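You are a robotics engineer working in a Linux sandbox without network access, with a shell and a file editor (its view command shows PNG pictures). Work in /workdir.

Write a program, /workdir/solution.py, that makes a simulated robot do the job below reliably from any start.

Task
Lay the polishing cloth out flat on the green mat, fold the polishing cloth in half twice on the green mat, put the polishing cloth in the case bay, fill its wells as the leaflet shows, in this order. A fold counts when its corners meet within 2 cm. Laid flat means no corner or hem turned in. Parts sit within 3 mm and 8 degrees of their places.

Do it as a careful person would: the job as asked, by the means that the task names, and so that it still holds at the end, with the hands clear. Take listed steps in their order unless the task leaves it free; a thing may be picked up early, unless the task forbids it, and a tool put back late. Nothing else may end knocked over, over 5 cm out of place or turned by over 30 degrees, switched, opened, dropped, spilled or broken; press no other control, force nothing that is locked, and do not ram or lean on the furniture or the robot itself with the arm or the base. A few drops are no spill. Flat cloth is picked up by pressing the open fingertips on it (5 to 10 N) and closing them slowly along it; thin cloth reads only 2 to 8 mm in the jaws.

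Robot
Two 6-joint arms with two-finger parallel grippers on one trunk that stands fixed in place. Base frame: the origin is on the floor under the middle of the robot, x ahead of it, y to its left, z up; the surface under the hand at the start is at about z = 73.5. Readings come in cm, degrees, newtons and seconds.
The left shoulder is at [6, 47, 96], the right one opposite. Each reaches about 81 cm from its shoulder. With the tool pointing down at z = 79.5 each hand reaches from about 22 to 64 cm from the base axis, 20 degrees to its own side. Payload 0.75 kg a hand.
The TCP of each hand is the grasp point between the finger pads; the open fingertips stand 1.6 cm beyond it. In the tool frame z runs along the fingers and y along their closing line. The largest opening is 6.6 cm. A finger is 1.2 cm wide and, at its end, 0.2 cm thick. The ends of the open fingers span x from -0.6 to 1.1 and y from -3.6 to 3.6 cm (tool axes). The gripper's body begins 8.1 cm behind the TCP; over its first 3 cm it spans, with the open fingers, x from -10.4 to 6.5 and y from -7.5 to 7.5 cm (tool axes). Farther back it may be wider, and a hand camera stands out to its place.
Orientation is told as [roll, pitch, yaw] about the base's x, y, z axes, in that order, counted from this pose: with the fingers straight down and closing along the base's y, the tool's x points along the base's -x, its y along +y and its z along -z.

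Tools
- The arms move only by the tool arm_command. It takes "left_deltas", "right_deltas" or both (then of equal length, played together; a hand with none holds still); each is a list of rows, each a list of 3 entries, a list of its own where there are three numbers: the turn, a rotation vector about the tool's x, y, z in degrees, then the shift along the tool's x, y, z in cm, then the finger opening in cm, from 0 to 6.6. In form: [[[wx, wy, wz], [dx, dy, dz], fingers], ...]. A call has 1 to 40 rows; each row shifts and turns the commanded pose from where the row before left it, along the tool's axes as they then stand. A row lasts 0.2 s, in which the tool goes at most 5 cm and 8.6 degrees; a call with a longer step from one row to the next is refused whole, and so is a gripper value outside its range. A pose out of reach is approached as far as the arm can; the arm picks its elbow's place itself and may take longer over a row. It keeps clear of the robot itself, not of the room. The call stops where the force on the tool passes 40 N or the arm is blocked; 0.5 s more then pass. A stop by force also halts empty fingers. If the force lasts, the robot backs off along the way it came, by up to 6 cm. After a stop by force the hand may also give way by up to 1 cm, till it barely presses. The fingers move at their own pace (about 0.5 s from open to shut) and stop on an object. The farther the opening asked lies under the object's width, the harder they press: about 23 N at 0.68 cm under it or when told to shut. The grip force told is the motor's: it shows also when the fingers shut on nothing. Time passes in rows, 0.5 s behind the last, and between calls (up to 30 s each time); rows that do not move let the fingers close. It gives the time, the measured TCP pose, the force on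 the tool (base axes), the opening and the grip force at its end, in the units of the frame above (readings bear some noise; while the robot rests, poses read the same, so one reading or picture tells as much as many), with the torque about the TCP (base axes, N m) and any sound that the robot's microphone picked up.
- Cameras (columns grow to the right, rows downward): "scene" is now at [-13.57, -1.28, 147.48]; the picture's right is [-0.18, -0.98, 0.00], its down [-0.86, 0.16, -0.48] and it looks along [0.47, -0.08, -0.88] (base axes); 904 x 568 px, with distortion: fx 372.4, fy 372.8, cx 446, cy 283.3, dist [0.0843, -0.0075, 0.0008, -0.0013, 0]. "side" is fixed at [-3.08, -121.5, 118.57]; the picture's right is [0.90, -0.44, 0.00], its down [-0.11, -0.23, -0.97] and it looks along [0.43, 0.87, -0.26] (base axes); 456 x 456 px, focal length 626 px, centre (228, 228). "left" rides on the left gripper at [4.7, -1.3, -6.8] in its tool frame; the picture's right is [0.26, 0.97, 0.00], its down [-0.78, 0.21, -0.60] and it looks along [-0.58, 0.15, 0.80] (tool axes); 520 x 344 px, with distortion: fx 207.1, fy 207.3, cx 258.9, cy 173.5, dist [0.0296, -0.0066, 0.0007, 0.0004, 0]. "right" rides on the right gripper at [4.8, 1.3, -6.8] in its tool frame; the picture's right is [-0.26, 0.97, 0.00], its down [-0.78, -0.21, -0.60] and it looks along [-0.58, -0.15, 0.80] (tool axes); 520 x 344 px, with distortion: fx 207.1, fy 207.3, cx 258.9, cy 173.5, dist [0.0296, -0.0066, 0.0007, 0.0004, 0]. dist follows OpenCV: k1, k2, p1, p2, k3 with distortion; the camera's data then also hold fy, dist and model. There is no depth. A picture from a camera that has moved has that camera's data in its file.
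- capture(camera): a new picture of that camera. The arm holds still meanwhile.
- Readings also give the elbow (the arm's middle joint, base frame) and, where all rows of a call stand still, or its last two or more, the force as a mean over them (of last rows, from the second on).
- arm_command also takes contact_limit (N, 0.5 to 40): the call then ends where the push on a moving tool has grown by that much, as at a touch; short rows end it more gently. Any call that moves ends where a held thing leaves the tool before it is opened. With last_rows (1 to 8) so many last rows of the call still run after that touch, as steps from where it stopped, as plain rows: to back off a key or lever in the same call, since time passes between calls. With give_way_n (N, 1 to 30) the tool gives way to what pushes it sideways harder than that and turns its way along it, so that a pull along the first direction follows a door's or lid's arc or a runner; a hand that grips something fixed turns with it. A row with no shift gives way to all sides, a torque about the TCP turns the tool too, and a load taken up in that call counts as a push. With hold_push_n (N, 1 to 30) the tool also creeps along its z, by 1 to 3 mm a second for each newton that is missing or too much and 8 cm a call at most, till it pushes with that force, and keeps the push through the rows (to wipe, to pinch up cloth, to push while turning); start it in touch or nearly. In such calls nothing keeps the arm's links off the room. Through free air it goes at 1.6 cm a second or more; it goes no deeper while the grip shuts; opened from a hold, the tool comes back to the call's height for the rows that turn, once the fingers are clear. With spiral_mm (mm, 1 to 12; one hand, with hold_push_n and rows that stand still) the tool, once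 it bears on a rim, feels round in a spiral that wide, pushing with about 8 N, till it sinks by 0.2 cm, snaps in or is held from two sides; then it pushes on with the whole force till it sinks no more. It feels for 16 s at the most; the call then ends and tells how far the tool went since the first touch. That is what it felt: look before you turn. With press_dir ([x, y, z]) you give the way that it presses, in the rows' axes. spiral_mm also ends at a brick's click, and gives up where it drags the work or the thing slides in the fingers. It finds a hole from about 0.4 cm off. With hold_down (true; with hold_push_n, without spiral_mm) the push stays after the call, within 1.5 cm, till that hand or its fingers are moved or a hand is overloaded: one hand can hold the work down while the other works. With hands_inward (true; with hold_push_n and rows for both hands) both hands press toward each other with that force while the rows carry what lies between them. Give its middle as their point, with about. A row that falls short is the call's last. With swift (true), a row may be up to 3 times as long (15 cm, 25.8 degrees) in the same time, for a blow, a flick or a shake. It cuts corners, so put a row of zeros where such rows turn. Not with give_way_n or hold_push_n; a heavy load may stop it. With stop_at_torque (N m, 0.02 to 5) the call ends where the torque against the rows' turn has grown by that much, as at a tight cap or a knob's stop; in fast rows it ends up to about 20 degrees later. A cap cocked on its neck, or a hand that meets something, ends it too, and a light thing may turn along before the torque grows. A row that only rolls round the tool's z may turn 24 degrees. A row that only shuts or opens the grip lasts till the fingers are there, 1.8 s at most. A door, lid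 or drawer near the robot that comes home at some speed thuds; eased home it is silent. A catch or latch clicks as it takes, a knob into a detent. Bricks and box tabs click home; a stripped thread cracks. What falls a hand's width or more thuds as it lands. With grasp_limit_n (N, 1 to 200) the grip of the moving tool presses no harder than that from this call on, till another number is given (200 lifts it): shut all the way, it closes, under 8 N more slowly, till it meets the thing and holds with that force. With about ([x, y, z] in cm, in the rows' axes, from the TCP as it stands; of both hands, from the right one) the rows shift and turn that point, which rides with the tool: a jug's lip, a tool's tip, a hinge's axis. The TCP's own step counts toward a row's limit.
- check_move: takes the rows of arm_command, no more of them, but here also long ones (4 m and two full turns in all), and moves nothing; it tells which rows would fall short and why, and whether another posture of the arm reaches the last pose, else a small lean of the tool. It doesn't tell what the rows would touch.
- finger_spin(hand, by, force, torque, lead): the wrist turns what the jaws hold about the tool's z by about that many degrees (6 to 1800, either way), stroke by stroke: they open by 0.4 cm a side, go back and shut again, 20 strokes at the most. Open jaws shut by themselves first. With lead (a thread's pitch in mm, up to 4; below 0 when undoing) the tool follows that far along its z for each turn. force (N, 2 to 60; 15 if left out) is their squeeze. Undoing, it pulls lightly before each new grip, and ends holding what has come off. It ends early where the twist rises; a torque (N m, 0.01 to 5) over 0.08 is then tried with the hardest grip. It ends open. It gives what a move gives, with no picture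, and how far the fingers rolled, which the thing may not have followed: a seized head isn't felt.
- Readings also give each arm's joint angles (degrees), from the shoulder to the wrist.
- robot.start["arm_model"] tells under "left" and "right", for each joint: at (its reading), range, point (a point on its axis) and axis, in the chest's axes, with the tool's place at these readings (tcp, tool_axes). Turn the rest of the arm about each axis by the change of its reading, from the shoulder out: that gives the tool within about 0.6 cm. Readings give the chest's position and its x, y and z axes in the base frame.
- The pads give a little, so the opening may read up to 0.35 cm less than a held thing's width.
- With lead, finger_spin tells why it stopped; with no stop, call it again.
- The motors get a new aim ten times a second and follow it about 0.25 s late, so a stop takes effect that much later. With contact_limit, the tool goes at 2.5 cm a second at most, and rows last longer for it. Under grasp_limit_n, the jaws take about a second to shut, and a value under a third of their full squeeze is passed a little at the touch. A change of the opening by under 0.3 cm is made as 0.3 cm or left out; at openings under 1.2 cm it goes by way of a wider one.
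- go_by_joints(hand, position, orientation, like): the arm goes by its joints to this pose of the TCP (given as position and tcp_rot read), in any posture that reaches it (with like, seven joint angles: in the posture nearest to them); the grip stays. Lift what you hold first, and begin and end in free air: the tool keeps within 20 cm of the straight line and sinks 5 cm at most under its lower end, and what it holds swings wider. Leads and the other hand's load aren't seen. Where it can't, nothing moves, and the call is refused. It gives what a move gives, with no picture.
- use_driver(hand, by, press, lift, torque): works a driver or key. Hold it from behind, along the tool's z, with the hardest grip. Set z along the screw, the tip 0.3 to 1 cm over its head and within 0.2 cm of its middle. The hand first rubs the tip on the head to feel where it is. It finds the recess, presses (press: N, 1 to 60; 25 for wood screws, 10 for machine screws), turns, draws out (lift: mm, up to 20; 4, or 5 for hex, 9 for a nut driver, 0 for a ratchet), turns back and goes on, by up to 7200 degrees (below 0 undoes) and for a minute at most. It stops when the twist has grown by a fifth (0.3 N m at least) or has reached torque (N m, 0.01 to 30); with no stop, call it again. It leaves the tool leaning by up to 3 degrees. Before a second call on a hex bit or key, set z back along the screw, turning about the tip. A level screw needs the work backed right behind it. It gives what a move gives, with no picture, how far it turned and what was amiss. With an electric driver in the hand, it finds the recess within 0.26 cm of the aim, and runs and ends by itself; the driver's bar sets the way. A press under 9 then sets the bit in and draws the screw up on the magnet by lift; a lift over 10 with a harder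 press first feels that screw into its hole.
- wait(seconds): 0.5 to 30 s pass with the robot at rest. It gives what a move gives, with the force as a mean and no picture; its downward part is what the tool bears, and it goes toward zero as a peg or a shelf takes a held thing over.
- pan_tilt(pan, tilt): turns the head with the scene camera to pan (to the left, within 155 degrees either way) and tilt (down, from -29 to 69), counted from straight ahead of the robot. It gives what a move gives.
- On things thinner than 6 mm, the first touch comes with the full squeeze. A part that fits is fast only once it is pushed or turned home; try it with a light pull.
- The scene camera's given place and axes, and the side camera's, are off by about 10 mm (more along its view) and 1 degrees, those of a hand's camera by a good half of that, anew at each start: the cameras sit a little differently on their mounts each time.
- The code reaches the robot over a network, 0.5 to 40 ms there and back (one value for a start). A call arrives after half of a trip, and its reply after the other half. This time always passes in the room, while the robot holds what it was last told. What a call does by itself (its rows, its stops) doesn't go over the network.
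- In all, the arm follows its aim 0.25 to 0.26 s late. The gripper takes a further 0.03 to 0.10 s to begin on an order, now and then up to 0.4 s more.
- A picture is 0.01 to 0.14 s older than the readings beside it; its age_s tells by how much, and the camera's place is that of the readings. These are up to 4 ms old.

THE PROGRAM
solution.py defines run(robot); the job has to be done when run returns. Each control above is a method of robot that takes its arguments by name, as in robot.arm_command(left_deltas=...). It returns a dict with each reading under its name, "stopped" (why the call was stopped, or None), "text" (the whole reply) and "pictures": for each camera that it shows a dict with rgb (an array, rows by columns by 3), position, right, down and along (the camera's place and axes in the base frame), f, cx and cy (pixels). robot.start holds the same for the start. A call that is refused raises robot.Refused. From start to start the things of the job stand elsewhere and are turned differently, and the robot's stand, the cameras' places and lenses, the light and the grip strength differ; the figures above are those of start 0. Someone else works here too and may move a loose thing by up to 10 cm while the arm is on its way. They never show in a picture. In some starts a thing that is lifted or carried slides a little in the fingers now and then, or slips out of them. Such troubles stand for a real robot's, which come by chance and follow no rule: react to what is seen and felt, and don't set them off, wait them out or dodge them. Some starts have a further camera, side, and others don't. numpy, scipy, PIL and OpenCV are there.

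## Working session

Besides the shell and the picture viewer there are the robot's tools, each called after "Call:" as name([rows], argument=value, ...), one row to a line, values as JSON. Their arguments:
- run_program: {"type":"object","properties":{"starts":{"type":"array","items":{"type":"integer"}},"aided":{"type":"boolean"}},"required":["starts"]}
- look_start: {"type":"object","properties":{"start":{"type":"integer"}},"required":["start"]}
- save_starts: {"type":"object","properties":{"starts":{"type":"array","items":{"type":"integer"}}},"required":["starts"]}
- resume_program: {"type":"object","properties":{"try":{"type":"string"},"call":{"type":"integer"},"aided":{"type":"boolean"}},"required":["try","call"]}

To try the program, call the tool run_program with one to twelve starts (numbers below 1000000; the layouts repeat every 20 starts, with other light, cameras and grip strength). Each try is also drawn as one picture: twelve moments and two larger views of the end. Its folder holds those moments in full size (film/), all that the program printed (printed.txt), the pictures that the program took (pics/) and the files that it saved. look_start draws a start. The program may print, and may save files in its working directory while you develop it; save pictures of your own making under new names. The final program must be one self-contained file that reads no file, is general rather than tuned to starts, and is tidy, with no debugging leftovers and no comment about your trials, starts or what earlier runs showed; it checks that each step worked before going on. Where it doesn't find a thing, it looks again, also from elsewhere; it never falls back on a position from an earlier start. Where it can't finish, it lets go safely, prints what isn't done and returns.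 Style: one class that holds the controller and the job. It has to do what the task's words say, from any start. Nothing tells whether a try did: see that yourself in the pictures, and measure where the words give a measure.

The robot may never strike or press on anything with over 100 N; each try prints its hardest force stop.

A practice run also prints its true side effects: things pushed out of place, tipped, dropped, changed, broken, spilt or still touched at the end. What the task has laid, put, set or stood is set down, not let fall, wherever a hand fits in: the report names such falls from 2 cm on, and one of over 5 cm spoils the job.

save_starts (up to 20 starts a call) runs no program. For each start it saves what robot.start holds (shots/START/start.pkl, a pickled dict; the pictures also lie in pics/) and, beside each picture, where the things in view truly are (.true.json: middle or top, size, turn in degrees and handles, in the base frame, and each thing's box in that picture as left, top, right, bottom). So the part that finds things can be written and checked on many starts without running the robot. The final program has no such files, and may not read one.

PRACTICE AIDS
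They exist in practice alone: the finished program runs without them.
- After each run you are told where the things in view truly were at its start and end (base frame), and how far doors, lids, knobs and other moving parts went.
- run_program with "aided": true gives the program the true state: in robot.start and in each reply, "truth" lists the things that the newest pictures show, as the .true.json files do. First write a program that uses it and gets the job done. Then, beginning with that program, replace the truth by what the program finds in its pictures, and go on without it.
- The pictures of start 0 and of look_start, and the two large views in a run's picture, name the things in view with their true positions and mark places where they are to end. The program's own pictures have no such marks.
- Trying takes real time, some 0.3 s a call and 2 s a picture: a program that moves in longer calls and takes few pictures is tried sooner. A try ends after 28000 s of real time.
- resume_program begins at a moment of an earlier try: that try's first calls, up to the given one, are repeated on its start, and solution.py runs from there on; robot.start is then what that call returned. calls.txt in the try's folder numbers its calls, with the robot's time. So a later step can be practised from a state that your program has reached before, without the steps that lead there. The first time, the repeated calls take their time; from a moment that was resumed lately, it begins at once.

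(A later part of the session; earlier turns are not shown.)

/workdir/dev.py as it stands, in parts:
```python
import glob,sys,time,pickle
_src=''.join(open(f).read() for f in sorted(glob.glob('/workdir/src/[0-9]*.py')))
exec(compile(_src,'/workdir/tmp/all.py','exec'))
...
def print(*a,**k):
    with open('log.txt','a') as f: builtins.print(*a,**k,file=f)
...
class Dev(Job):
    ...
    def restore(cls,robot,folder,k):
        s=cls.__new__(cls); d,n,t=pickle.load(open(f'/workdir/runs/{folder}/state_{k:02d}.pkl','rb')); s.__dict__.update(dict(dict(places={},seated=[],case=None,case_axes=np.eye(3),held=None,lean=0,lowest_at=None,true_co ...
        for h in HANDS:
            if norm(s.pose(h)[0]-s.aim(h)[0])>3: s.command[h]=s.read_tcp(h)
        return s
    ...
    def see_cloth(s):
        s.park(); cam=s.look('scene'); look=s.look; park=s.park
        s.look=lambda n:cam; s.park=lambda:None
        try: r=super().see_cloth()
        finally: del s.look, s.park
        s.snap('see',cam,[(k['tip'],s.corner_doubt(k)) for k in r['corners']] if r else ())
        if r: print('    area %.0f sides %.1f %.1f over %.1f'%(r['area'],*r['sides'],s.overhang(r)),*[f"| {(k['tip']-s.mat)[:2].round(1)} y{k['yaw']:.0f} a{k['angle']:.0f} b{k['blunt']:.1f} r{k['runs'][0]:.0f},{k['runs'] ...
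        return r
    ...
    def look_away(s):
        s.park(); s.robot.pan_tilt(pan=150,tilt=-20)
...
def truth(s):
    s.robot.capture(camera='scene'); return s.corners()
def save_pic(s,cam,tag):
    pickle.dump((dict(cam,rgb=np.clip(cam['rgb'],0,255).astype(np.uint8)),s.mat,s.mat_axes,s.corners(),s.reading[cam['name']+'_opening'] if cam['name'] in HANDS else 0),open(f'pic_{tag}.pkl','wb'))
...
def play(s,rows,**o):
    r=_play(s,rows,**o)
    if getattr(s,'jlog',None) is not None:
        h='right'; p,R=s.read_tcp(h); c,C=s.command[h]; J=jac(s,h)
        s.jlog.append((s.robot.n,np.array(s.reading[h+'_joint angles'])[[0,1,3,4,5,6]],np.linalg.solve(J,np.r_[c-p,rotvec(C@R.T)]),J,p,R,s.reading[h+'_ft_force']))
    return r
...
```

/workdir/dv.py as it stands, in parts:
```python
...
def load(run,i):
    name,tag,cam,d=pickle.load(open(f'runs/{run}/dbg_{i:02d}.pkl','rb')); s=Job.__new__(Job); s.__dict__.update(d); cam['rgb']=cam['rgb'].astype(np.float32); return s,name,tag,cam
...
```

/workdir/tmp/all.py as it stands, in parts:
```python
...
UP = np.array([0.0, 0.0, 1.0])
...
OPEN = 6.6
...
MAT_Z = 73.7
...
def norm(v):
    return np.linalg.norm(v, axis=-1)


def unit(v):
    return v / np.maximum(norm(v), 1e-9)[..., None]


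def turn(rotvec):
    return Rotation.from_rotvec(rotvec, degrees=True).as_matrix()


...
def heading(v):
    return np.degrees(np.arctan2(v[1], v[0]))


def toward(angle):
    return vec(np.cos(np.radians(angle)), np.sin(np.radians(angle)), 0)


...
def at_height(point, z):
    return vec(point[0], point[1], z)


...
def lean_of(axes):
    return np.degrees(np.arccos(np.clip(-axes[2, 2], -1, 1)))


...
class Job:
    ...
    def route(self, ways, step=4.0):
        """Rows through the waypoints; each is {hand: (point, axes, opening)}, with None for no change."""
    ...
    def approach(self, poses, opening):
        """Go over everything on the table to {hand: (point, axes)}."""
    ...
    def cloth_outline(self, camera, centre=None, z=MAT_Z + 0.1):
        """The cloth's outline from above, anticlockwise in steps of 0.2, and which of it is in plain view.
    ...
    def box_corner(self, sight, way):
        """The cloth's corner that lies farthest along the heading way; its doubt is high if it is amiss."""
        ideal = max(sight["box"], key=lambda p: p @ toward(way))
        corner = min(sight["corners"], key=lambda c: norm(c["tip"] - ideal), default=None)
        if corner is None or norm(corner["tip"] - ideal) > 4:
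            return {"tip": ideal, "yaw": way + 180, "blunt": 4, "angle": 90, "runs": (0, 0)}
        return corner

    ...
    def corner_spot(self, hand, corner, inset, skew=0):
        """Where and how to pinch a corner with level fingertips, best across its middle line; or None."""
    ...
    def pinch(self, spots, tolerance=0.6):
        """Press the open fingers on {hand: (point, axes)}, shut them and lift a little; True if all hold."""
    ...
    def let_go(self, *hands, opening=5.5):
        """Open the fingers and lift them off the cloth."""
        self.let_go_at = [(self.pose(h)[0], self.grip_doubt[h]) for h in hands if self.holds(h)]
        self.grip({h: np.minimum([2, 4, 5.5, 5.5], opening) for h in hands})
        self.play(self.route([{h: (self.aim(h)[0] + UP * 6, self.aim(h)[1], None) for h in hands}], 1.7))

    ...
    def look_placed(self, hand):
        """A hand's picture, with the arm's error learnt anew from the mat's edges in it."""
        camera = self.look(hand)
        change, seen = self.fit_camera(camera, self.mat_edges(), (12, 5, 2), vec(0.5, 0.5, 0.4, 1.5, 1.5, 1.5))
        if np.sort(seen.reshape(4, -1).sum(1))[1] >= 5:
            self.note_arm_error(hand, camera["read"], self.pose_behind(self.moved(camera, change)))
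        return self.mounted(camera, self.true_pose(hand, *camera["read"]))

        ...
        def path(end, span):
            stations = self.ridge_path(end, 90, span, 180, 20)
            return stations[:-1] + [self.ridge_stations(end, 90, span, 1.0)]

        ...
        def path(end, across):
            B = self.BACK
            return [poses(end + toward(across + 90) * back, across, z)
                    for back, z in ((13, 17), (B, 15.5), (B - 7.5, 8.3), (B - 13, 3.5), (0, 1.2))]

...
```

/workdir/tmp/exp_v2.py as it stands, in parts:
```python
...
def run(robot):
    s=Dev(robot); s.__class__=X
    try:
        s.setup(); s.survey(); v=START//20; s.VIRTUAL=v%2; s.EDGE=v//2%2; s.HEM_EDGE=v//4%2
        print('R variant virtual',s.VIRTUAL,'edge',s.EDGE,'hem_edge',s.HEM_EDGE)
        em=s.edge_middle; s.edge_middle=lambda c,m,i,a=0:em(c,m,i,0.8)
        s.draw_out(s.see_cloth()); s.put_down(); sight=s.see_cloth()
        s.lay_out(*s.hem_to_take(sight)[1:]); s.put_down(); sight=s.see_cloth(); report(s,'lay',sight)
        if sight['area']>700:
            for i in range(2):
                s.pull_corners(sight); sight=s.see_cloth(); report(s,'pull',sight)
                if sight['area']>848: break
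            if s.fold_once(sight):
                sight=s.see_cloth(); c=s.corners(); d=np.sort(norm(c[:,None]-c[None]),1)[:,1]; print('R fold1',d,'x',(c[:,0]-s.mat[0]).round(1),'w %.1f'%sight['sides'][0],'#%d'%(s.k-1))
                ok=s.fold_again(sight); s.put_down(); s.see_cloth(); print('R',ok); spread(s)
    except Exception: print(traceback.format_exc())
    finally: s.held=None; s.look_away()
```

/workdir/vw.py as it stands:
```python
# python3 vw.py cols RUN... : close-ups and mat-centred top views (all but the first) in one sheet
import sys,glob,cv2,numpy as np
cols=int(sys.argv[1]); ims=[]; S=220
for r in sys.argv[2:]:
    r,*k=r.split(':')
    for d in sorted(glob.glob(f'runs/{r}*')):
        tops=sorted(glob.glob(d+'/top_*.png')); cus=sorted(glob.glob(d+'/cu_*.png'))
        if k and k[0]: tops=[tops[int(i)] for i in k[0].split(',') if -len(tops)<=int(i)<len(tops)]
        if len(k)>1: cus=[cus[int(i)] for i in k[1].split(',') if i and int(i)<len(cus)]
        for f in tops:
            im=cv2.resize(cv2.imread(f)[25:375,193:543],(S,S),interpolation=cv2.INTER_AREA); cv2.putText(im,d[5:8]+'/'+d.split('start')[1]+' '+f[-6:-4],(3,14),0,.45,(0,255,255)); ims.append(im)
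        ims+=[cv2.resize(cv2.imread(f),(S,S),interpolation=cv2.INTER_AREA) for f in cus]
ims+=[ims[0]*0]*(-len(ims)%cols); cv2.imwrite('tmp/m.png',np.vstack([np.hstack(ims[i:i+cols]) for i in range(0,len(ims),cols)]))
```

```bash
cd /workdir && cat dev.py && cat > tmp/sv.py <<'E'
import sys; sys.path.insert(0,'/workdir')
from dev import *
from builtins import print
ims=[]
for r in sys.argv[2:]:
    r,n=r.split(':')
    for t in sys.argv[1]:
        f='runs/%s/pic_%s%s.pkl'%(r,n,t)
        try: d=pickle.load(open(f,'rb'))
        except Exception: ims.append(np.zeros((344,520,3),np.uint8)); continue
        cam=d[0] if isinstance(d,tuple) else d.get('cam',d)
        im=np.clip(cam['rgb'],0,255).astype(np.uint8)[...,::-1].copy(); cv2.putText(im,r+t,(3,14),0,.5,(0,255,255)); ims.append(im)
c=len(sys.argv[1]); cv2.imwrite('tmp/m.png',np.vstack([np.hstack(ims[i:i+c]) for i in range(0,len(ims),c)]))
E
python3 tmp/sv.py oac 096_start480:0 096_start467:0 096_start488:0 095_start449:0
```

```text
import glob,sys,time,pickle
_src=''.join(open(f).read() for f in sorted(glob.glob('/workdir/src/[0-9]*.py')))
exec(compile(_src,'/workdir/tmp/all.py','exec'))
try: open('/workdir/tmp/all.py','w').write(_src)
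except OSError: pass
np.set_printoptions(precision=2,suppress=True,linewidth=200)
def rpy(R): return Rotation.from_matrix(R@TOOL_DOWN).as_euler('xyz',degrees=True)
import builtins
def print(*a,**k):
    with open('log.txt','a') as f: builtins.print(*a,**k,file=f)
class Spy:
    """Robot wrapper that keeps the truth and prints stops."""
    def __init__(s,robot):
        s.r=robot; s.start=robot.start; s.Refused=robot.Refused; s.truth=robot.start.get('truth'); s.n=0; s.clock=0
    def __getattr__(s,name):
        def call(**kw):
            r=getattr(s.r,name)(**kw); s.n+=1; s.clock=r.get('clock',s.clock)
            if name=='capture' and 'truth' in r: s.truth=r['truth']
            if r.get('stopped'): print(f'  [{s.n}] STOP',r['stopped'][:160])
            if name=='arm_command':
                for l in r['text'].split('\n'):
                    if not l.startswith(('left_','right_','clock','chest','head','left joints allow','right joints allow','truth','stops so far')) and not r.get('stopped') and l.strip(): print(f'  [{s.n}] TEXT',l[:250])
            return r
        return call
class Dev(Job):
    def __init__(s,robot):
        super().__init__(Spy(robot)); s.k=0
    def thing(s,name):
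        for t in s.robot.truth or []:
            if t['name']==name: return t
    def show(s,h,tag=''):
        r=s.reading; p,R=s.pose(h); a,B=s.aim(h)
        print(f"[{s.robot.n}] {tag} t={r['clock']} {h} aim {a} {rpy(B).round()} off {p-a} F {r[h+'_ft_force']} op {r[h+'_opening']} gf {r[h+'_grip_force']}")
    def offset(s):
        t=s.thing('green mat'); return s.mat-np.array(t['top']) if t else np.zeros(3)
    def corners(s):
        t=s.thing('polishing cloth'); return t and np.array(t['own_corners'])+s.offset()
    def topview(s,cam,x0=-26,x1=24,y0=-44,y1=46,res=0.125,z=73.8):
        X=np.stack(np.meshgrid(np.arange(x1,x0,-res)+s.mat[0],np.arange(y1,y0,-res)+s.mat[1],[z],indexing='ij'),-1)[:,:,0]
        im=np.clip(s.sample(cam['rgb'],s.project(cam,X)),0,255).astype(np.uint8)[...,::-1].copy()
        return im,lambda p:(int((s.mat[1]+y1-p[1])/res),int((s.mat[0]+x1-p[0])/res))
    def snap(s,tag,cam=None,marks=()):
        cam=cam or s.look('scene'); im,px=s.topview(cam); c=s.corners(); t=s.thing('polishing cloth')
        if c is not None:
            for i,p in enumerate(c): cv2.circle(im,px(p),2,(255,0,0),-1); cv2.putText(im,str(i),px(p),0,.5,(255,255,255))
            print(f'[{s.robot.n}] SNAP {s.k} {tag} t={s.robot.clock}',(c-s.mat).round(1).tolist(),'top',t['top_z'],'open',t['lies_open'])
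        for p,d in marks: cv2.circle(im,px(p),5,(0,255,255) if d<1.2 else (0,0,255),1)
        cv2.putText(im,f'{s.k} {tag}',(3,16),0,.6,(0,255,255),2); cv2.imwrite(f'top_{s.k:02d}.png',im)
        pickle.dump((tag,dict(cam,rgb=np.clip(cam['rgb'],0,255).astype(np.uint8)),s.mat,s.mat_axes,c,t),open(f'snap_{s.k:02d}.pkl','wb')); s.k+=1
        pickle.dump(({k:v for k,v in s.__dict__.items() if k!='robot' and not callable(v)},s.robot.n,s.robot.truth),open(f'state_{s.k-1:02d}.pkl','wb'))
        return cam
    @classmethod
    def restore(cls,robot,folder,k):
        s=cls.__new__(cls); d,n,t=pickle.load(open(f'/workdir/runs/{folder}/state_{k:02d}.pkl','rb')); s.__dict__.update(dict(dict(places={},seated=[],case=None,case_axes=np.eye(3),held=None,lean=0,lowest_at=None,true_corner=False),**d)); s.robot=Spy(robot); s.robot.n=n; s.robot.truth=t
        for h in HANDS:
            if norm(s.pose(h)[0]-s.aim(h)[0])>3: s.command[h]=s.read_tcp(h)
        return s
    def setup(s):
        s.park(); assert s.calibrate_head()
        for h in HANDS: assert s.calibrate_arm(h); print(h,s.mount[h][0]-s.told_mount[h][0],[e for _,e in s.arm_errors[h]])
        print('mat',s.mat,rotvec(s.mat_axes),'offset',s.offset(),'head',s.head_error,s.gains)
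    def side(s,tag):
        try: cv2.imwrite(f'side_{tag}.png',np.asarray(s.robot.capture(camera='side')['pictures']['side']['rgb'])[...,::-1])
        except Exception as e: pass
    def trace(s,tag,hands):
        r=s.reading
        print(f"[{s.robot.n}] {tag} t={r['clock']}",*[f"| {h[0]} at {(s.pose(h)[0]-s.mat).round(1)} lag {(s.aim(h)[0]-s.pose(h)[0]).round(1)} yaw {yaw_of(s.pose(h)[1]):.0f} lean {np.degrees(np.arccos(-s.pose(h)[1][2,2])):.0f} F {r[h+'_ft_force']} op {r[h+'_opening']} gf {r[h+'_grip_force']}" for h in hands])
        if tag in ('hang',): s.side(f'{s.robot.n:03d}')
    def see_cloth(s):
        s.park(); cam=s.look('scene'); look=s.look; park=s.park
        s.look=lambda n:cam; s.park=lambda:None
        try: r=super().see_cloth()
        finally: del s.look, s.park
        s.snap('see',cam,[(k['tip'],s.corner_doubt(k)) for k in r['corners']] if r else ())
        if r: print('    area %.0f sides %.1f %.1f over %.1f'%(r['area'],*r['sides'],s.overhang(r)),*[f"| {(k['tip']-s.mat)[:2].round(1)} y{k['yaw']:.0f} a{k['angle']:.0f} b{k['blunt']:.1f} r{k['runs'][0]:.0f},{k['runs'][1]:.0f} d{s.corner_doubt(k):.1f}" for k in r['corners'][:4]])
        return r
    def shot(s,h,tag,centre=None,half=55,zoom=3):
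        """Upright close-up from a hand's camera, saved as cu_NN.png."""
        cam=s.look(h); c=s.project(cam,s.pose(h)[0] if centre is None else centre)
        im=cv2.getRectSubPix(np.clip(255*(cam['rgb']/255)**0.7,0,255).astype(np.uint8),(2*half,2*half),tuple(np.clip(c,0,519).astype(float)))[::-1,::-1,::-1]
        im=cv2.resize(im,(250,250),interpolation=cv2.INTER_CUBIC); cv2.putText(im,tag,(3,14),0,.45,(0,255,255))
        cv2.imwrite(f'cu_{len(glob.glob("cu_*.png")):02d}.png',im)
    def look_away(s):
        s.park(); s.robot.pan_tilt(pan=150,tilt=-20)
def variant():
    import os
    n=len(glob.glob('/workdir/tmp/var_*')); open(f'/workdir/tmp/var_{n}','w').close(); return n
def near(cs,p): return min(cs,key=lambda k:norm((k['tip']-p)[:2]))
def view(s,name,tag,centre,half=14):
    """Crop of half cm round a point from any camera, saved as a close-up."""
    cam=s.camera_of(s.robot.capture(camera=name)['pictures'][name]) if name=='side' else s.look(name)
    c=s.project(cam,centre); n=int(cam['lens'][0,0]*half/((centre-cam['at'])@cam['axes'][:,2]))
    im=cv2.getRectSubPix(np.clip(255*(cam['rgb']/255)**0.8,0,255).astype(np.uint8),(2*n,2*n),tuple(c.astype(float)))[...,::-1]
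    if name in HANDS: im=im[::-1,::-1]
    im=cv2.resize(im,(250,250),interpolation=cv2.INTER_CUBIC); cv2.putText(im,tag,(3,14),0,.45,(0,255,255))
    cv2.imwrite(f'cu_{len(glob.glob("cu_*.png")):02d}.png',im)
def spread(s):
    c=s.corners(); print('SPREAD 3d %.2f 2d %.2f'%(norm(c[:,None]-c[None]).max(),norm((c[:,None]-c[None])[...,:2]).max()))
def truth(s):
    s.robot.capture(camera='scene'); return s.corners()
def save_pic(s,cam,tag):
    pickle.dump((dict(cam,rgb=np.clip(cam['rgb'],0,255).astype(np.uint8)),s.mat,s.mat_axes,s.corners(),s.reading[cam['name']+'_opening'] if cam['name'] in HANDS else 0),open(f'pic_{tag}.pkl','wb'))
def _debug(s,name,tag):
    cam=s.last_camera; im=np.clip(255*(cam['rgb']/255)**0.8,0,255).astype(np.uint8)[...,::-1].copy(); im=cv2.resize(im,None,fx=2,fy=2,interpolation=cv2.INTER_CUBIC)
    dot=lambda P,c:[cv2.circle(im,tuple((q*2+.5).round().astype(int).tolist()),0,c,-1) for q in np.clip(s.project(cam,P),-9,999)]
    for e in s.case_edges(cam): dot(e[0],(0,255,255))
    p,R=s.pose_behind(cam); f,a=p+R@s.held[0],R@s.held[1]; ring=np.array([turn(a*t)@unit(np.cross(a,vec(1,0,0))) for t in range(0,360,10)])
    for z,r,_ in PARTS[name]['rings']: dot(f+a*z+ring*r,(255,0,255))
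    im=im[::-1,::-1][190:,330:730].copy(); cv2.putText(im,name+' '+tag,(3,14),0,.5,(0,255,255)); cv2.imwrite(f'cu_{len(glob.glob("cu_*.png")):02d}.png',im)
    pickle.dump((name,tag,dict(cam,rgb=np.clip(cam['rgb'],0,255).astype(np.uint8)),{k:v for k,v in s.__dict__.items() if k not in('robot','last_camera') and not callable(v)}),open(f'dbg_{len(glob.glob("dbg_*.pkl")):02d}.pkl','wb'))
Dev.debug=_debug
def parts_truth(s):
    s.robot.capture(camera='scene'); c=s.thing('optics care case')
    print('case',c and (c['centre'],c['yaw']),*[(t['name'][:7],(np.array(t['centre'])-(c['centre'] if c else 0))[:2].round(1).tolist(),t['foot_top_z'][0],t['tilt']) for t in s.robot.truth if t['name'] in ('lens spray','dust blower','swab tube','dusting brush','grease pot','colour filter')])
def jac(s,h):
    m=s.robot.start['arm_model'][h]; q=np.array(s.reading[h+'_joint angles'])-m['at']; R=np.eye(3); t=np.zeros(3); cols=[]; p=s.read_tcp(h)[0]-s.robot.start['chest position']
    for i in range(7):
        a=R@np.array(m['axis'][i],float); o=R@np.array(m['point'][i],float)+t
        if i!=2: cols.append(np.r_[np.cross(a,p-o)*np.pi/180,a])
        D=turn(a*q[i]); R=D@R; t=D@(t-o)+o
    return np.array(cols).T
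_play=Job.play
def play(s,rows,**o):
    r=_play(s,rows,**o)
    if getattr(s,'jlog',None) is not None:
        h='right'; p,R=s.read_tcp(h); c,C=s.command[h]; J=jac(s,h)
        s.jlog.append((s.robot.n,np.array(s.reading[h+'_joint angles'])[[0,1,3,4,5,6]],np.linalg.solve(J,np.r_[c-p,rotvec(C@R.T)]),J,p,R,s.reading[h+'_ft_force']))
    return r
Dev.play=play
import os
START=int(os.getcwd().split('start')[-1]) if 'start' in os.getcwd() else int(os.environ.get('START',0))
def report(s,tag,sight):
    c=s.corners(); c=c[np.argsort([heading(p-c.mean(0))%360 for p in c])]
    print('R',tag,'a%.0f'%sight['area'],'lnrf',norm(np.roll(c,-1,0)-c).round(1),'diag',norm(c[:2]-c[2:]).round(1),'z',(c[:,2]-MAT_Z).round(1),'top %.1f'%(s.thing('polishing cloth')['top_z']-MAT_Z),'over %.1f'%s.overhang(sight),'#%d'%(s.k-1))
def hems(s,tag=''):
    c=s.corners(); c=c[np.argsort([wrap(heading(p-c.mean(0))+45) for p in c])]
    print('HEMS',tag,'near right far left',norm(np.roll(c,-1,0)-c).round(1),'z',(c[:,2]-MAT_Z).round(1),'x',(c[:,0]-s.mat[0]).round(1))
def strip_report(s,sight):
    c=s.corners(); c=c[np.argsort(c[:,1])]; out=[]
    for pair in (c[2:],c[:2]):
        lo,hi=pair[np.argsort(pair[:,2])]; out.append((hi-lo).round(1))
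    print('R fold1 top-lower left',out[0],'right',out[1],'hem',(c.mean(0)-s.mat).round(1),'sides',np.round(sight['sides'],1),'#%d'%(s.k-1))
def square_report(s,across):
    c=s.corners(); d=(c-c.mean(0))@turn(UP*across)
    print('R square along',d[:,0].round(1),'out',d[:,1].round(1),'z',(c[:,2]-MAT_Z).round(1),'SPREAD %.2f'%norm(c[:,None]-c[None]).max(),'#%d'%(s.k-1))
```

View /workdir/tmp/m.png

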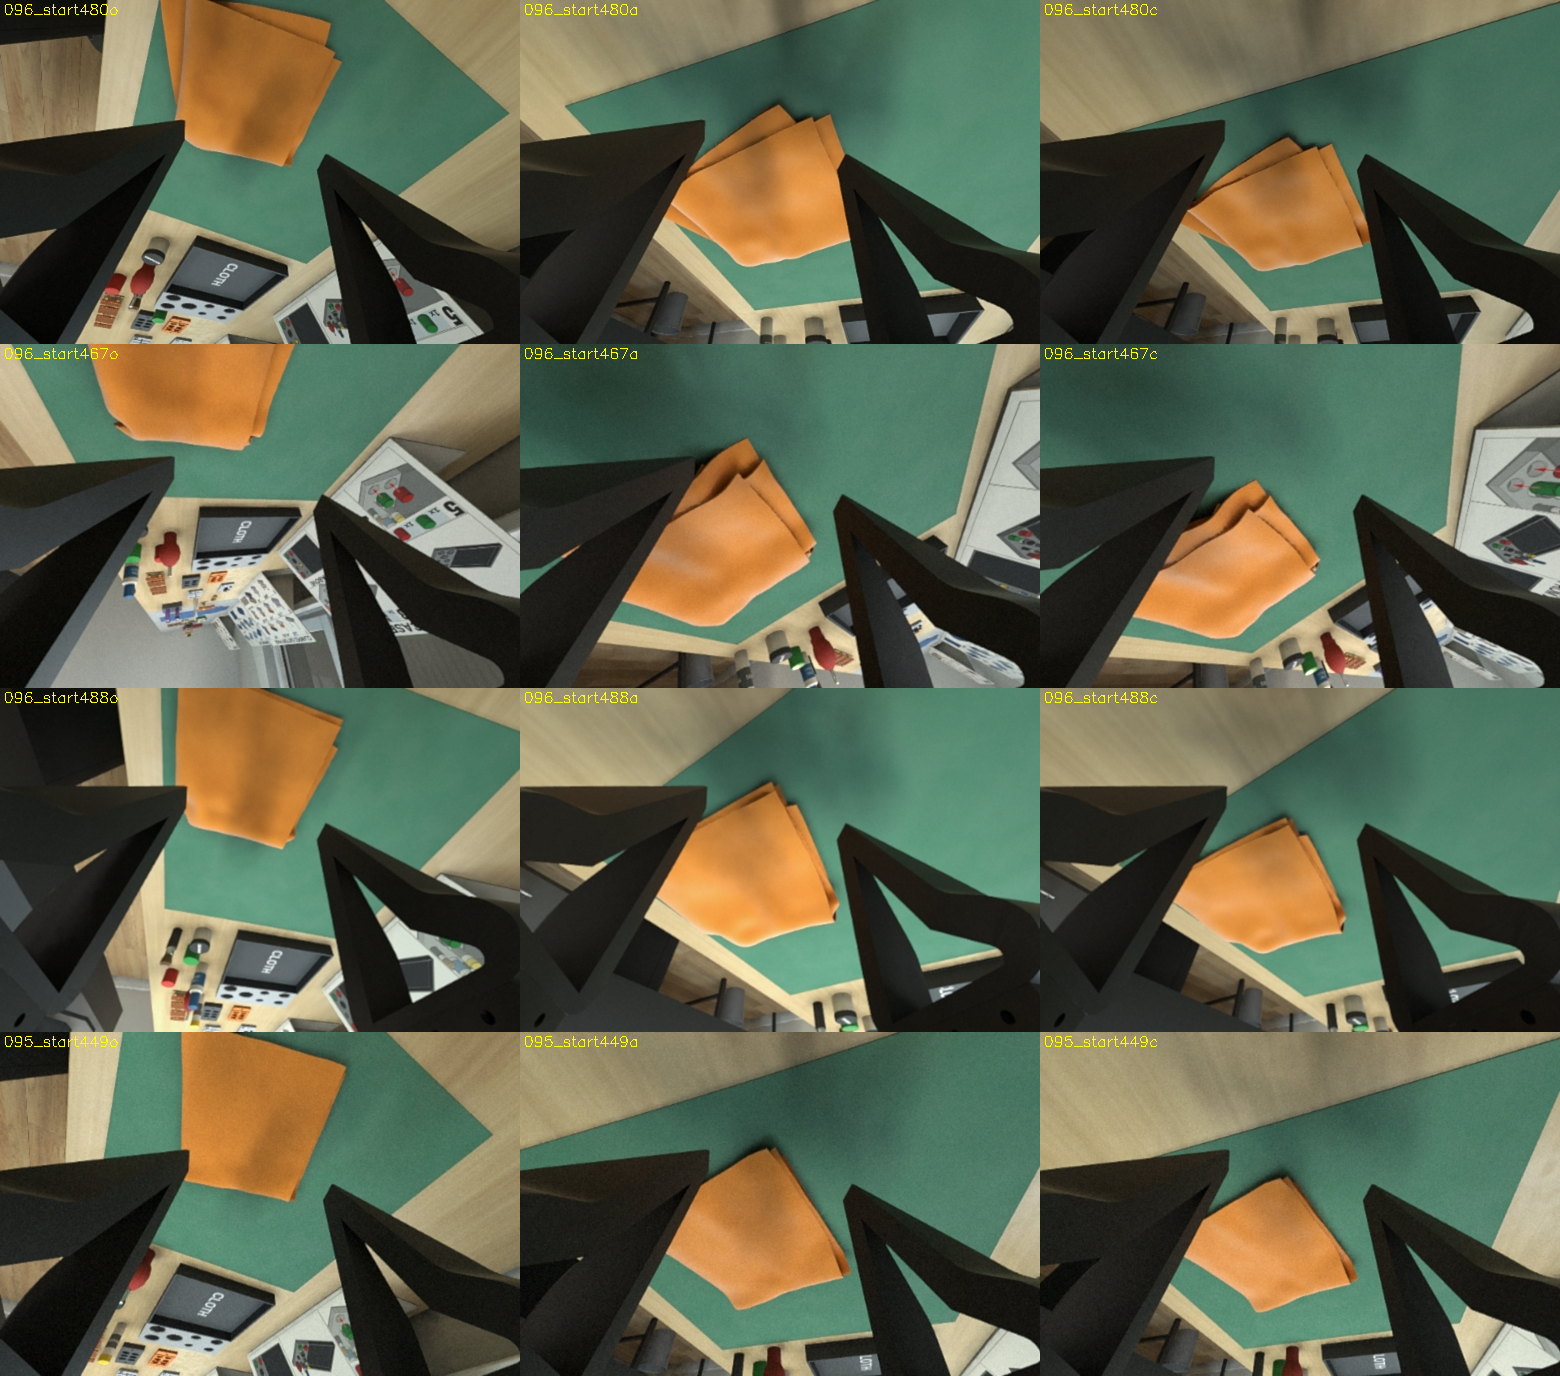

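```bash
cd /workdir && python3 - <<'E'
import pickle
for r,k in (('096_start480',5),('096_start464',6),('096_start491',6),('096_start499',5),('096_start488',6),('096_start467',9),('095_start442',5),('095_start449',8)):
    import sys; sys.path.insert(0,'.')
    d,n,t=pickle.load(open(f'runs/{r}/state_{k:02d}.pkl','rb')); print(r,k,n,d['fold_heading'],d['across'],d['mat'])
E
cat > tmp/exp_gather.py <<'E'
import sys; sys.path.insert(0,'/workdir')
from dev import *
from dev import print
import traceback
class X(Dev):
    def rep(s,tag):
        c=truth(s); d=(c-c.mean(0))@turn(UP*s.diag)
        print('R',tag,'radial',d[:,0].round(1),'lateral',d[:,1].round(1),'z',(c[:,2]-MAT_Z).round(1),'mean',(c.mean(0)-s.mat)[:2].round(1),'SPREAD %.2f'%norm(c[:,None]-c[None]).max(),'t=%.0f'%s.robot.clock)
    def fan(s,hand,sight,way):
        closed=s.box_corner(sight,way+180)['tip']; tip=max(sight['box'],key=lambda p:p@toward(way)); out=unit(at_height(tip-closed,0))
        tip=closed+out*((sight['outline']-closed)@out).max(); s.diag=heading(out)
        spot=s.corner_spot(hand,dict(tip=tip,yaw=heading(-out)),1.2)
        s.approach({hand:(spot[0]+UP*6,spot[1])},OPEN)
        cam=s.look_placed(hand); save_pic(s,cam,'f%d'%s.k); o=s.cloth_outline(cam,tip); pts=o[0][o[1]]
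        u,v=(pts-tip)@out,(pts-tip)@np.cross(UP,out); keep=abs(v)<6; u,v=u[keep],v[keep]; top=u.max()
        w=[(v[u>top-d].min(),v[u>top-d].max()) for d in (1,1.5,2,3)]
        print('R widths',[round(b-a-2*d,1) for (a,b),d in zip(w,(1,1.5,2,3))],'lean',lean_of(spot[1]).round())
        lo,hi=w[2]
        return dict(tip=tip+out*top+np.cross(UP,out)*(lo+hi)/2,yaw=heading(-out)),hi-lo-4
    def gather(s,hand,sight,way,inset,lift,drag):
        corner,fan=s.fan(hand,sight,way); s.rep('before')
        spot=s.corner_spot(hand,corner,inset); op=float(np.clip(fan+2*inset+2,4.6,6.6))
        s.approach({hand:(spot[0]+UP*4,spot[1])},op)
        ok=s.pinch({hand:spot}); s.rep('pinched %s op %.2f'%(ok,s.reading[hand+'_opening']))
        out=-toward(corner['yaw'])
        s.play(s.route([{hand:(spot[0]+UP*z+out*x,spot[1],None)} for x,z in ((-lift/3,lift),(drag-1,2),(drag,0.5))],1.5))
        s.rep('laid'); s.let_go(hand,opening=2.5); s.rep('free')
def run(robot):
    s=X.restore(robot,'096_start480',5); s.k=0
    try:
        way=s.fold_heading+135
        for inset,lift,drag in ((1.3,2.6,1),(1.3,8,2),(1.3,2.6,0)):
            sight=s.see_cloth(); print('R variant',inset,lift,drag)
            s.gather('left',sight,way,inset,lift,drag)
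        sight=s.see_cloth(); s.fan('left',sight,way)
    except Exception: print(traceback.format_exc())
    finally: s.look_away()
E
cp tmp/exp_gather.py solution.py
```

```text
096_start480 5 171 -75 15 [50.19386673  6.87949181 73.7       ]
096_start464 6 193 -90 0 [53.3340683  -0.53395844 73.7       ]
096_start491 6 192 -45 45 [49.99279022 12.84218121 73.7       ]
096_start499 5 181 -90 0 [50.6824646  -0.26785088 73.7       ]
096_start488 6 189 -90 0 [46.38924408  0.19807053 73.7       ]
096_start467 9 283 -90 0 [54.77082825 -4.28216743 73.7       ]
095_start442 5 171 -75 15 [45.57092667 11.63245201 73.7       ]
095_start449 8 249 -75 15 [45.00359344  4.96705437 73.7       ]
```

Call:
resume_program(try="096_start480", call=171, aided=true)

```text
start 480: the program ran to its end; ended at 311 s after 75 calls; force stops 0; side effects: none; picture: runs/097_start480/film.png
truly, at the start (base frame, cm): polishing cloth middle [51.6, 38.3, 74.9], its own corners [[55.9, 45.3, 72.0], [48.5, 39.7, 73.6], [42.5, 30.1, 73.6], [62.6, 35.6, 73.6]], 27% lying open; green mat top [51.0, 6.0, 73.7], turned -90.0 degrees; case bay top [56.5, -25.0, 73.9], turned -90.0 degrees; lens spray middle [32.7, -27.9, 77.9], turned 76.0 degrees; dust blower middle [41.3, -27.2, 77.9], turned -83.0 degrees; swab tube middle [33.1, -17.2, 77.3], turned -169.0 degrees; dusting brush middle [42.0, -33.4, 77.1], turned -109.0 degrees; grease pot middle [41.3, -20.6, 75.3], turned 159.0 degrees; colour filter middle [36.6, -38.0, 75.1], turned -121.0 degrees; colour filter middle [49.2, -49.6, 75.1], turned 172.0 degrees
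truly, at the end (base frame, cm): polishing cloth middle [43.5, 13.3, 74.8], its own corners [[48.9, 22.1, 76.5], [48.0, 20.4, 74.3], [45.6, 21.0, 73.8], [48.9, 21.3, 75.8]], 25% lying open; green mat top [51.0, 6.0, 73.7], turned -90.0 degrees; case bay top [56.5, -25.0, 73.9], turned -90.0 degrees; lens spray middle [32.7, -27.9, 77.9], turned 76.0 degrees; dust blower middle [41.3, -27.2, 77.9], turned -83.0 degrees; swab tube middle [33.1, -17.2, 77.3], turned -169.0 degrees; dusting brush middle [42.0, -33.4, 77.1], turned -109.0 degrees; grease pot middle [41.3, -20.6, 75.3], turned 159.0 degrees; colour filter middle [36.6, -38.0, 75.1], turned -121.0 degrees; colour filter middle [49.2, -49.6, 75.1], turned 172.0 degrees; narrow copper plate middle [37.0, -49.5, 74.9], turned -90.0 degrees; wide copper plate middle [37.0, -54.5, 74.9], turned -90.0 degrees; plate rest middle [37.0, -58.5, 74.1], turned 0.0 degrees; wide copper plate middle [37.0, -61.3, 74.9], turned -90.0 degrees; narrow copper plate middle [37.0, -66.7, 74.9], turned -90.0 degrees; lower cell frame middle [47.0, -60.0, 74.1], turned -90.0 degrees
```

```bash
cd /workdir; cut -c1-220 runs/097*/log.txt | grep -v "^    area"; python3 - <<'E'
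import sys; sys.path.insert(0,'/workdir')
from dev import *
ims=[np.clip(pickle.load(open(f,'rb'))[0]['rgb'],0,255).astype(np.uint8)[...,::-1] for f in sorted(glob.glob('runs/097*/pic_f*.pkl'))]
ims+=[ims[0]*0]*(-len(ims)%2); cv2.imwrite('tmp/m.png',np.vstack([np.hstack(ims[i:i+2]) for i in range(0,len(ims),2)]))
E
```

```text
[173] SNAP 0 see t=218.9 [[-1.5, 13.3, 0.2], [-4.6, 15.0, 0.6], [-5.3, 14.9, 0.1], [-2.7, 13.5, 0.5]] top 76.0 open 0.27
R variant 1.3 2.6 1
R widths [np.float64(3.6), np.float64(3.3), np.float64(3.3), np.float64(2.8)] lean 0.0
R before radial [ 0.2  0.2 -0.2 -0.2] lateral [-2.2  1.3  1.9 -1. ] z [0.2 0.6 0.1 0.5] mean [-3.5 14.2] SPREAD 4.12 t=224
[185] miss [array([0.13, 0.05])] t=231.3
[185] down off [array([-0.13, -0.05,  0.19])] t=231.3 | l at [-4.2 12.9  0.2] lag [ 0.   0.1 -1.2] yaw -119 lean 0 F [-10.6, 7.1, 18.0] op 6.6 gf 0.4
[188] pinch t=235.1 | l at [-4.3 12.8  1.6] lag [0.3 0.1 1. ] yaw -118 lean 1 F [6.6, -5.1, -5.1] op 0.33 gf 31.3
R pinched True op 0.33 radial [ 0.5 -0.2 -0.2 -0.2] lateral [-0.5 -0.1  1.4 -0.8] z [2.2 0.4 0.3 2.4] mean [-4.  14.4] SPREAD 3.00 t=235
R laid radial [ 0.7 -0.2 -0.6  0.1] lateral [-0.9  0.   2.  -1.1] z [1.8 0.1 0.1 2. ] mean [-3.4 14.6] SPREAD 3.66 t=236
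R free radial [ 0.7 -0.3 -0.6  0.2] lateral [-1.2  0.3  2.2 -1.3] z [1.8 0.2 0.1 1.7] mean [-3.2 14.5] SPREAD 4.00 t=244
[196] SNAP 1 see t=249.3 [[-1.8, 14.6, 1.8], [-3.6, 14.4, 0.2], [-5.4, 15.0, 0.1], [-1.9, 14.1, 1.7]] top 76.7 open 0.25
R variant 1.3 8 2
R widths [np.float64(-0.9), np.float64(-1.3), np.float64(-1.4), np.float64(-0.5)] lean 0.0
R before radial [ 0.8 -0.3 -0.8  0.3] lateral [-1.1  0.3  2.1 -1.3] z [1.8 0.2 0.1 1.7] mean [-3.2 14.5] SPREAD 4.00 t=253
[208] miss [array([-0.05,  0.04])] t=265.4
[208] down off [array([ 0.05, -0.04,  0.02])] t=265.4 | l at [-2.8 14.1  0. ] lag [-0.5  0.3 -1.1] yaw -122 lean 1 F [-2.0, 1.9, 12.3] op 4.69 gf 1.5
[211] pinch t=269.2 | l at [-3.5 14.2  1.4] lag [ 0.6 -0.1  1.2] yaw -121 lean 2 F [-1.0, 0.2, -5.6] op 0.2 gf 32.7
R pinched True op 0.20 radial [ 0.7 -0.4 -0.5  0.1] lateral [-0.5 -0.5  1.7 -0.7] z [3.1 1.5 0.1 3. ] mean [-3.7 14.6] SPREAD 3.91 t=269
R laid radial [ 1.2  0.  -1.7  0.5] lateral [-0.8 -0.8  2.4 -0.9] z [2.6 1.1 0.1 2.6] mean [-2.4 15.2] SPREAD 5.04 t=272
R free radial [ 1.3 -0.4 -1.5  0.6] lateral [-0.6 -0.4  2.1 -1.1] z [2.4 0.3 0.1 1.9] mean [-2.8 15.2] SPREAD 4.53 t=275
[219] SNAP 2 see t=280.2 [[-1.6, 15.9, 2.4], [-2.7, 14.6, 0.3], [-5.4, 15.0, 0.1], [-1.5, 15.1, 1.9]] top 77.7 open 0.24
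R variant 1.3 2.6 0
R widths [np.float64(-0.7), np.float64(-1.2), np.float64(-1.6), np.float64(-2.0)] lean 0.0
R before radial [ 1.3 -0.4 -1.7  0.8] lateral [-0.5 -0.4  2.  -1.1] z [2.4 0.3 0.1 1.9] mean [-2.8 15.2] SPREAD 4.53 t=284
[231] miss [array([0.02, 0.16])] t=290.6
[231] down off [array([-0.02, -0.16,  0.05])] t=290.6 | l at [-2.6 15.1  0.1] lag [ 0.1  0.3 -0.9] yaw 52 lean 0 F [-12.2, 7.3, 13.8] op 4.49 gf 0.1
[234] pinch t=293.9 | l at [-3.  15.2  1.5] lag [0.5 0.1 1.1] yaw 52 lean 1 F [1.8, -1.0, -5.2] op 0.07 gf 33.5
R pinched True op 0.07 radial [ 1.3 -0.5 -1.4  0.6] lateral [-0.5 -0.5  1.5 -0.5] z [3.8 1.8 0.1 3.2] mean [-3.4 15.2] SPREAD 4.99 t=294
R laid radial [ 1.2 -0.5 -1.4  0.6] lateral [-0.6 -0.6  1.9 -0.7] z [3.1 1.2 0.1 2.6] mean [-3.1 15. ] SPREAD 4.65 t=295
R free radial [ 1.4 -0.5 -1.5  0.7] lateral [-0.3 -0.6  1.7 -0.8] z [2.8 0.6 0.1 2.1] mean [-3.1 15.2] SPREAD 4.40 t=298
[242] SNAP 3 see t=301.5 [[-2.1, 16.1, 2.8], [-3.0, 14.4, 0.6], [-5.4, 15.0, 0.1], [-2.1, 15.3, 2.1]] top 78.0 open 0.25
R widths [np.float64(-0.8), np.float64(-1.3), np.float64(-1.9), np.float64(-2.9)] lean 0.0
```

View /workdir/tmp/m.png

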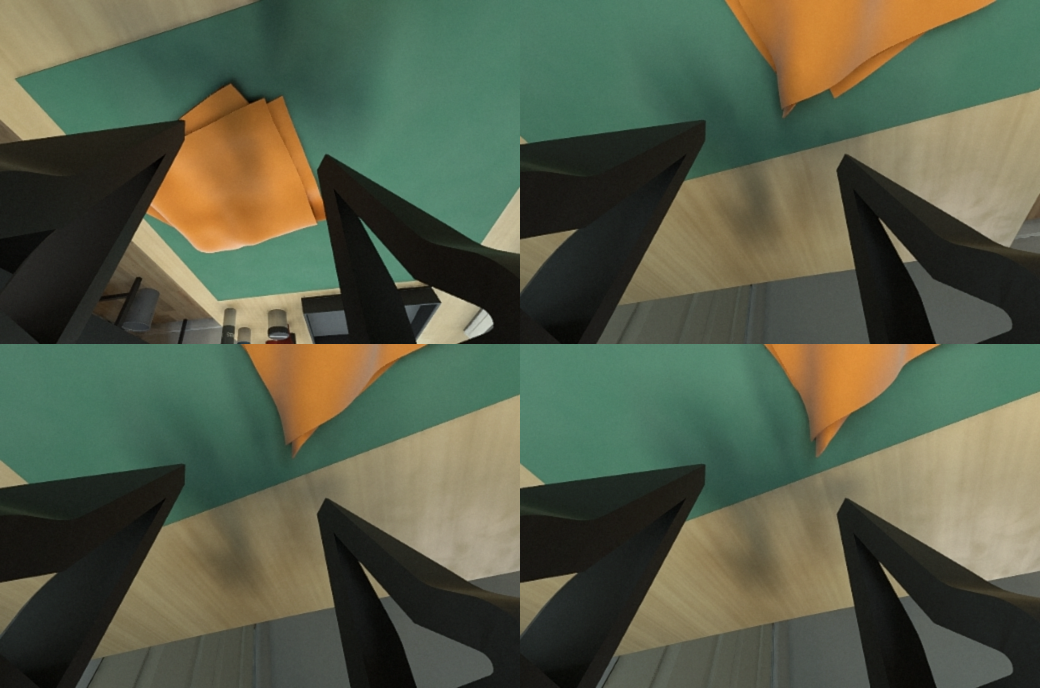

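```bash
cd /workdir && python3 vw.py 8 096_start480:5,6,7,8 096_start488:6,7,8,9 096_start491:6,7,8,9,10,11,12,13,14,15,16 096_start499:5,6,7,8,9,10,11,12,13,14,15,16 096_start463:1,2,3,4,5,6,7,8 096_start496:1,2,3,4,5,6,7,8,9; cut -c1-250 runs/096_start480/log.txt | tail -22
```

```text
[159] R square at [-6.   -0.04  0.  ] 15 cost 5 t=198.7
[165] laid t=209.2 | l at [0.7 1.6 0.6] lag [-0.1  0.2  0.6] yaw 15 lean 6 F [16.2, -12.9, -2.9] op 0.17 gf 33.1 | r at [-12.5  -2.1   0.9] lag [0.1 0.4 1.2] yaw 14 lean 26 F [1.5, 4.2, -5.6] op 0.23 gf 5.0
[171] SNAP 5 see t=217.9 [[-1.5, 13.3, 0.2], [-4.6, 15.0, 0.6], [-5.3, 14.9, 0.1], [-2.7, 13.5, 0.5]] top 76.0 open 0.27
    area 230 sides 15.6 16.4 over -1.4 | [1.7 0.8] y150 a90 b0.3 r14,16 d0.2 | [-17.5   9.5] y-19 a103 b0.4 r13,8 d0.9 | [-12.5  -2.4] y51 a123 b0.4 r4,13 d1.9 | [-1.2 12.5] y-146 a140 b0.1 r5,14 d2.3
R fold_again True {'B': 19.0, 'S': 0.7, 'T': 0} square? True a230 [15.6 16.4] t=218
R square along [ 1.7 -0.8 -1.5  0.6] out [-1.4  1.1  1.2 -0.9] z [0.2 0.6 0.1 0.5] SPREAD 4.12 #5
R unfold
[194] miss [array([-0.12,  0.09])] t=254.2
[194] down off [array([ 0.12, -0.09,  0.34])] t=254.2 | l at [-5.7 11.6  0.3] lag [-0.6  0.3 -1.3] yaw -97 lean 0 F [-3.5, 3.0, 16.5] op 4.62 gf 1.0
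[197] pinch t=258.0 | l at [-6.4 11.7  1.3] lag [ 0.6 -0.1  1.3] yaw -97 lean 2 F [-1.4, -0.9, -5.5] op 0.43 gf 32.8
[199] dragged t=269.7 | l at [-11.6 -11.1   0.7] lag [-1.4 -0.8 -0.4] yaw 66 lean 8 F [-8.8, 18.5, 6.8] op 0.4 gf 33.3
[204] SNAP 6 see t=278.2 [[-11.8, -10.6, 0.1], [1.8, 12.5, 0.1], [-0.4, 12.7, 1.6], [-14.8, -12.0, 0.1]] top 77.1 open 0.3
    area 287 sides 15.3 30.0 over -3.9 | [ 1.3 13.2] y-81 a101 b0.4 r20,4 d1.3 | [-14.9 -12.3] y28 a79 b0.5 r4,20 d1.3 | [ 7.3 -3.2] y164 a120 b0.4 r18,6 d1.5
[204] flat? area 287 hems [30.  15.  29.4 15.3] angles [ 90. 101.  90.  90.] blunt [4.  0.4 4.  4. ] over -3.9 t=278.2
[204] hem (np.float64(6.2), np.float64(1.0)) t=278.2
[217] miss [array([-0.3 ,  0.22]), array([0.16, 0.  ])] t=292.6
[217] down off [array([ 0.3 , -0.22,  0.07]), array([-0.16, -0.  ,  0.07])] t=292.6 | l at [1.1 9.7 0.1] lag [-0.6  0.2 -1.2] yaw -118 lean 1 F [-11.6, 9.0, 13.8] op 4.55 gf 0.1 | r at [-12.3 -10.8   0.1] lag [-0.1 -0.1 -1.5] yaw 29 lean 1 F [-11.0, 
[220] pinch t=296.4 | l at [ 0.2 10.   0.9] lag [ 0.6 -0.   1.7] yaw -119 lean 2 F [-1.9, 0.2, -5.6] op 0.49 gf 19.6 | r at [-12.6 -10.9   1.5] lag [0.5 0.1 1.1] yaw 30 lean 1 F [3.5, 5.7, -5.1] op 0.3 gf 32.8
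[226] hang 24.0 way 1 t=305.5 | l at [ 2.4 12.1 31.9] lag [0.6 1.7 1.1] yaw -46 lean 24 F [7.6, -10.4, 2.1] op 0.49 gf 20.1 | r at [  2.1 -12.2  32.1] lag [ 0.9 -1.6  0.9] yaw 46 lean 40 F [12.9, 16.8, 4.3] op 0.3 gf 32.9
[229] laid t=314.2 | l at [-22.6  12.    1.5] lag [ 0.1  0.4 -0.3] yaw -45 lean 0 F [-5.1, 1.8, 3.4] op 0.49 gf 20.1 | r at [-22.7 -12.4   1.6] lag [ 0.2  0.  -0.4] yaw 45 lean 0 F [-3.7, -7.5, 3.7] op 0.3 gf 32.8
R B-in@317
[233] SNAP 7 see t=320.5 [[-22.3, -13.4, -72.6], [-14.1, 6.9, -73.6], [-16.2, 10.2, -73.0], [-20.0, -12.9, -73.5]] top 6.7 open 0.37
```

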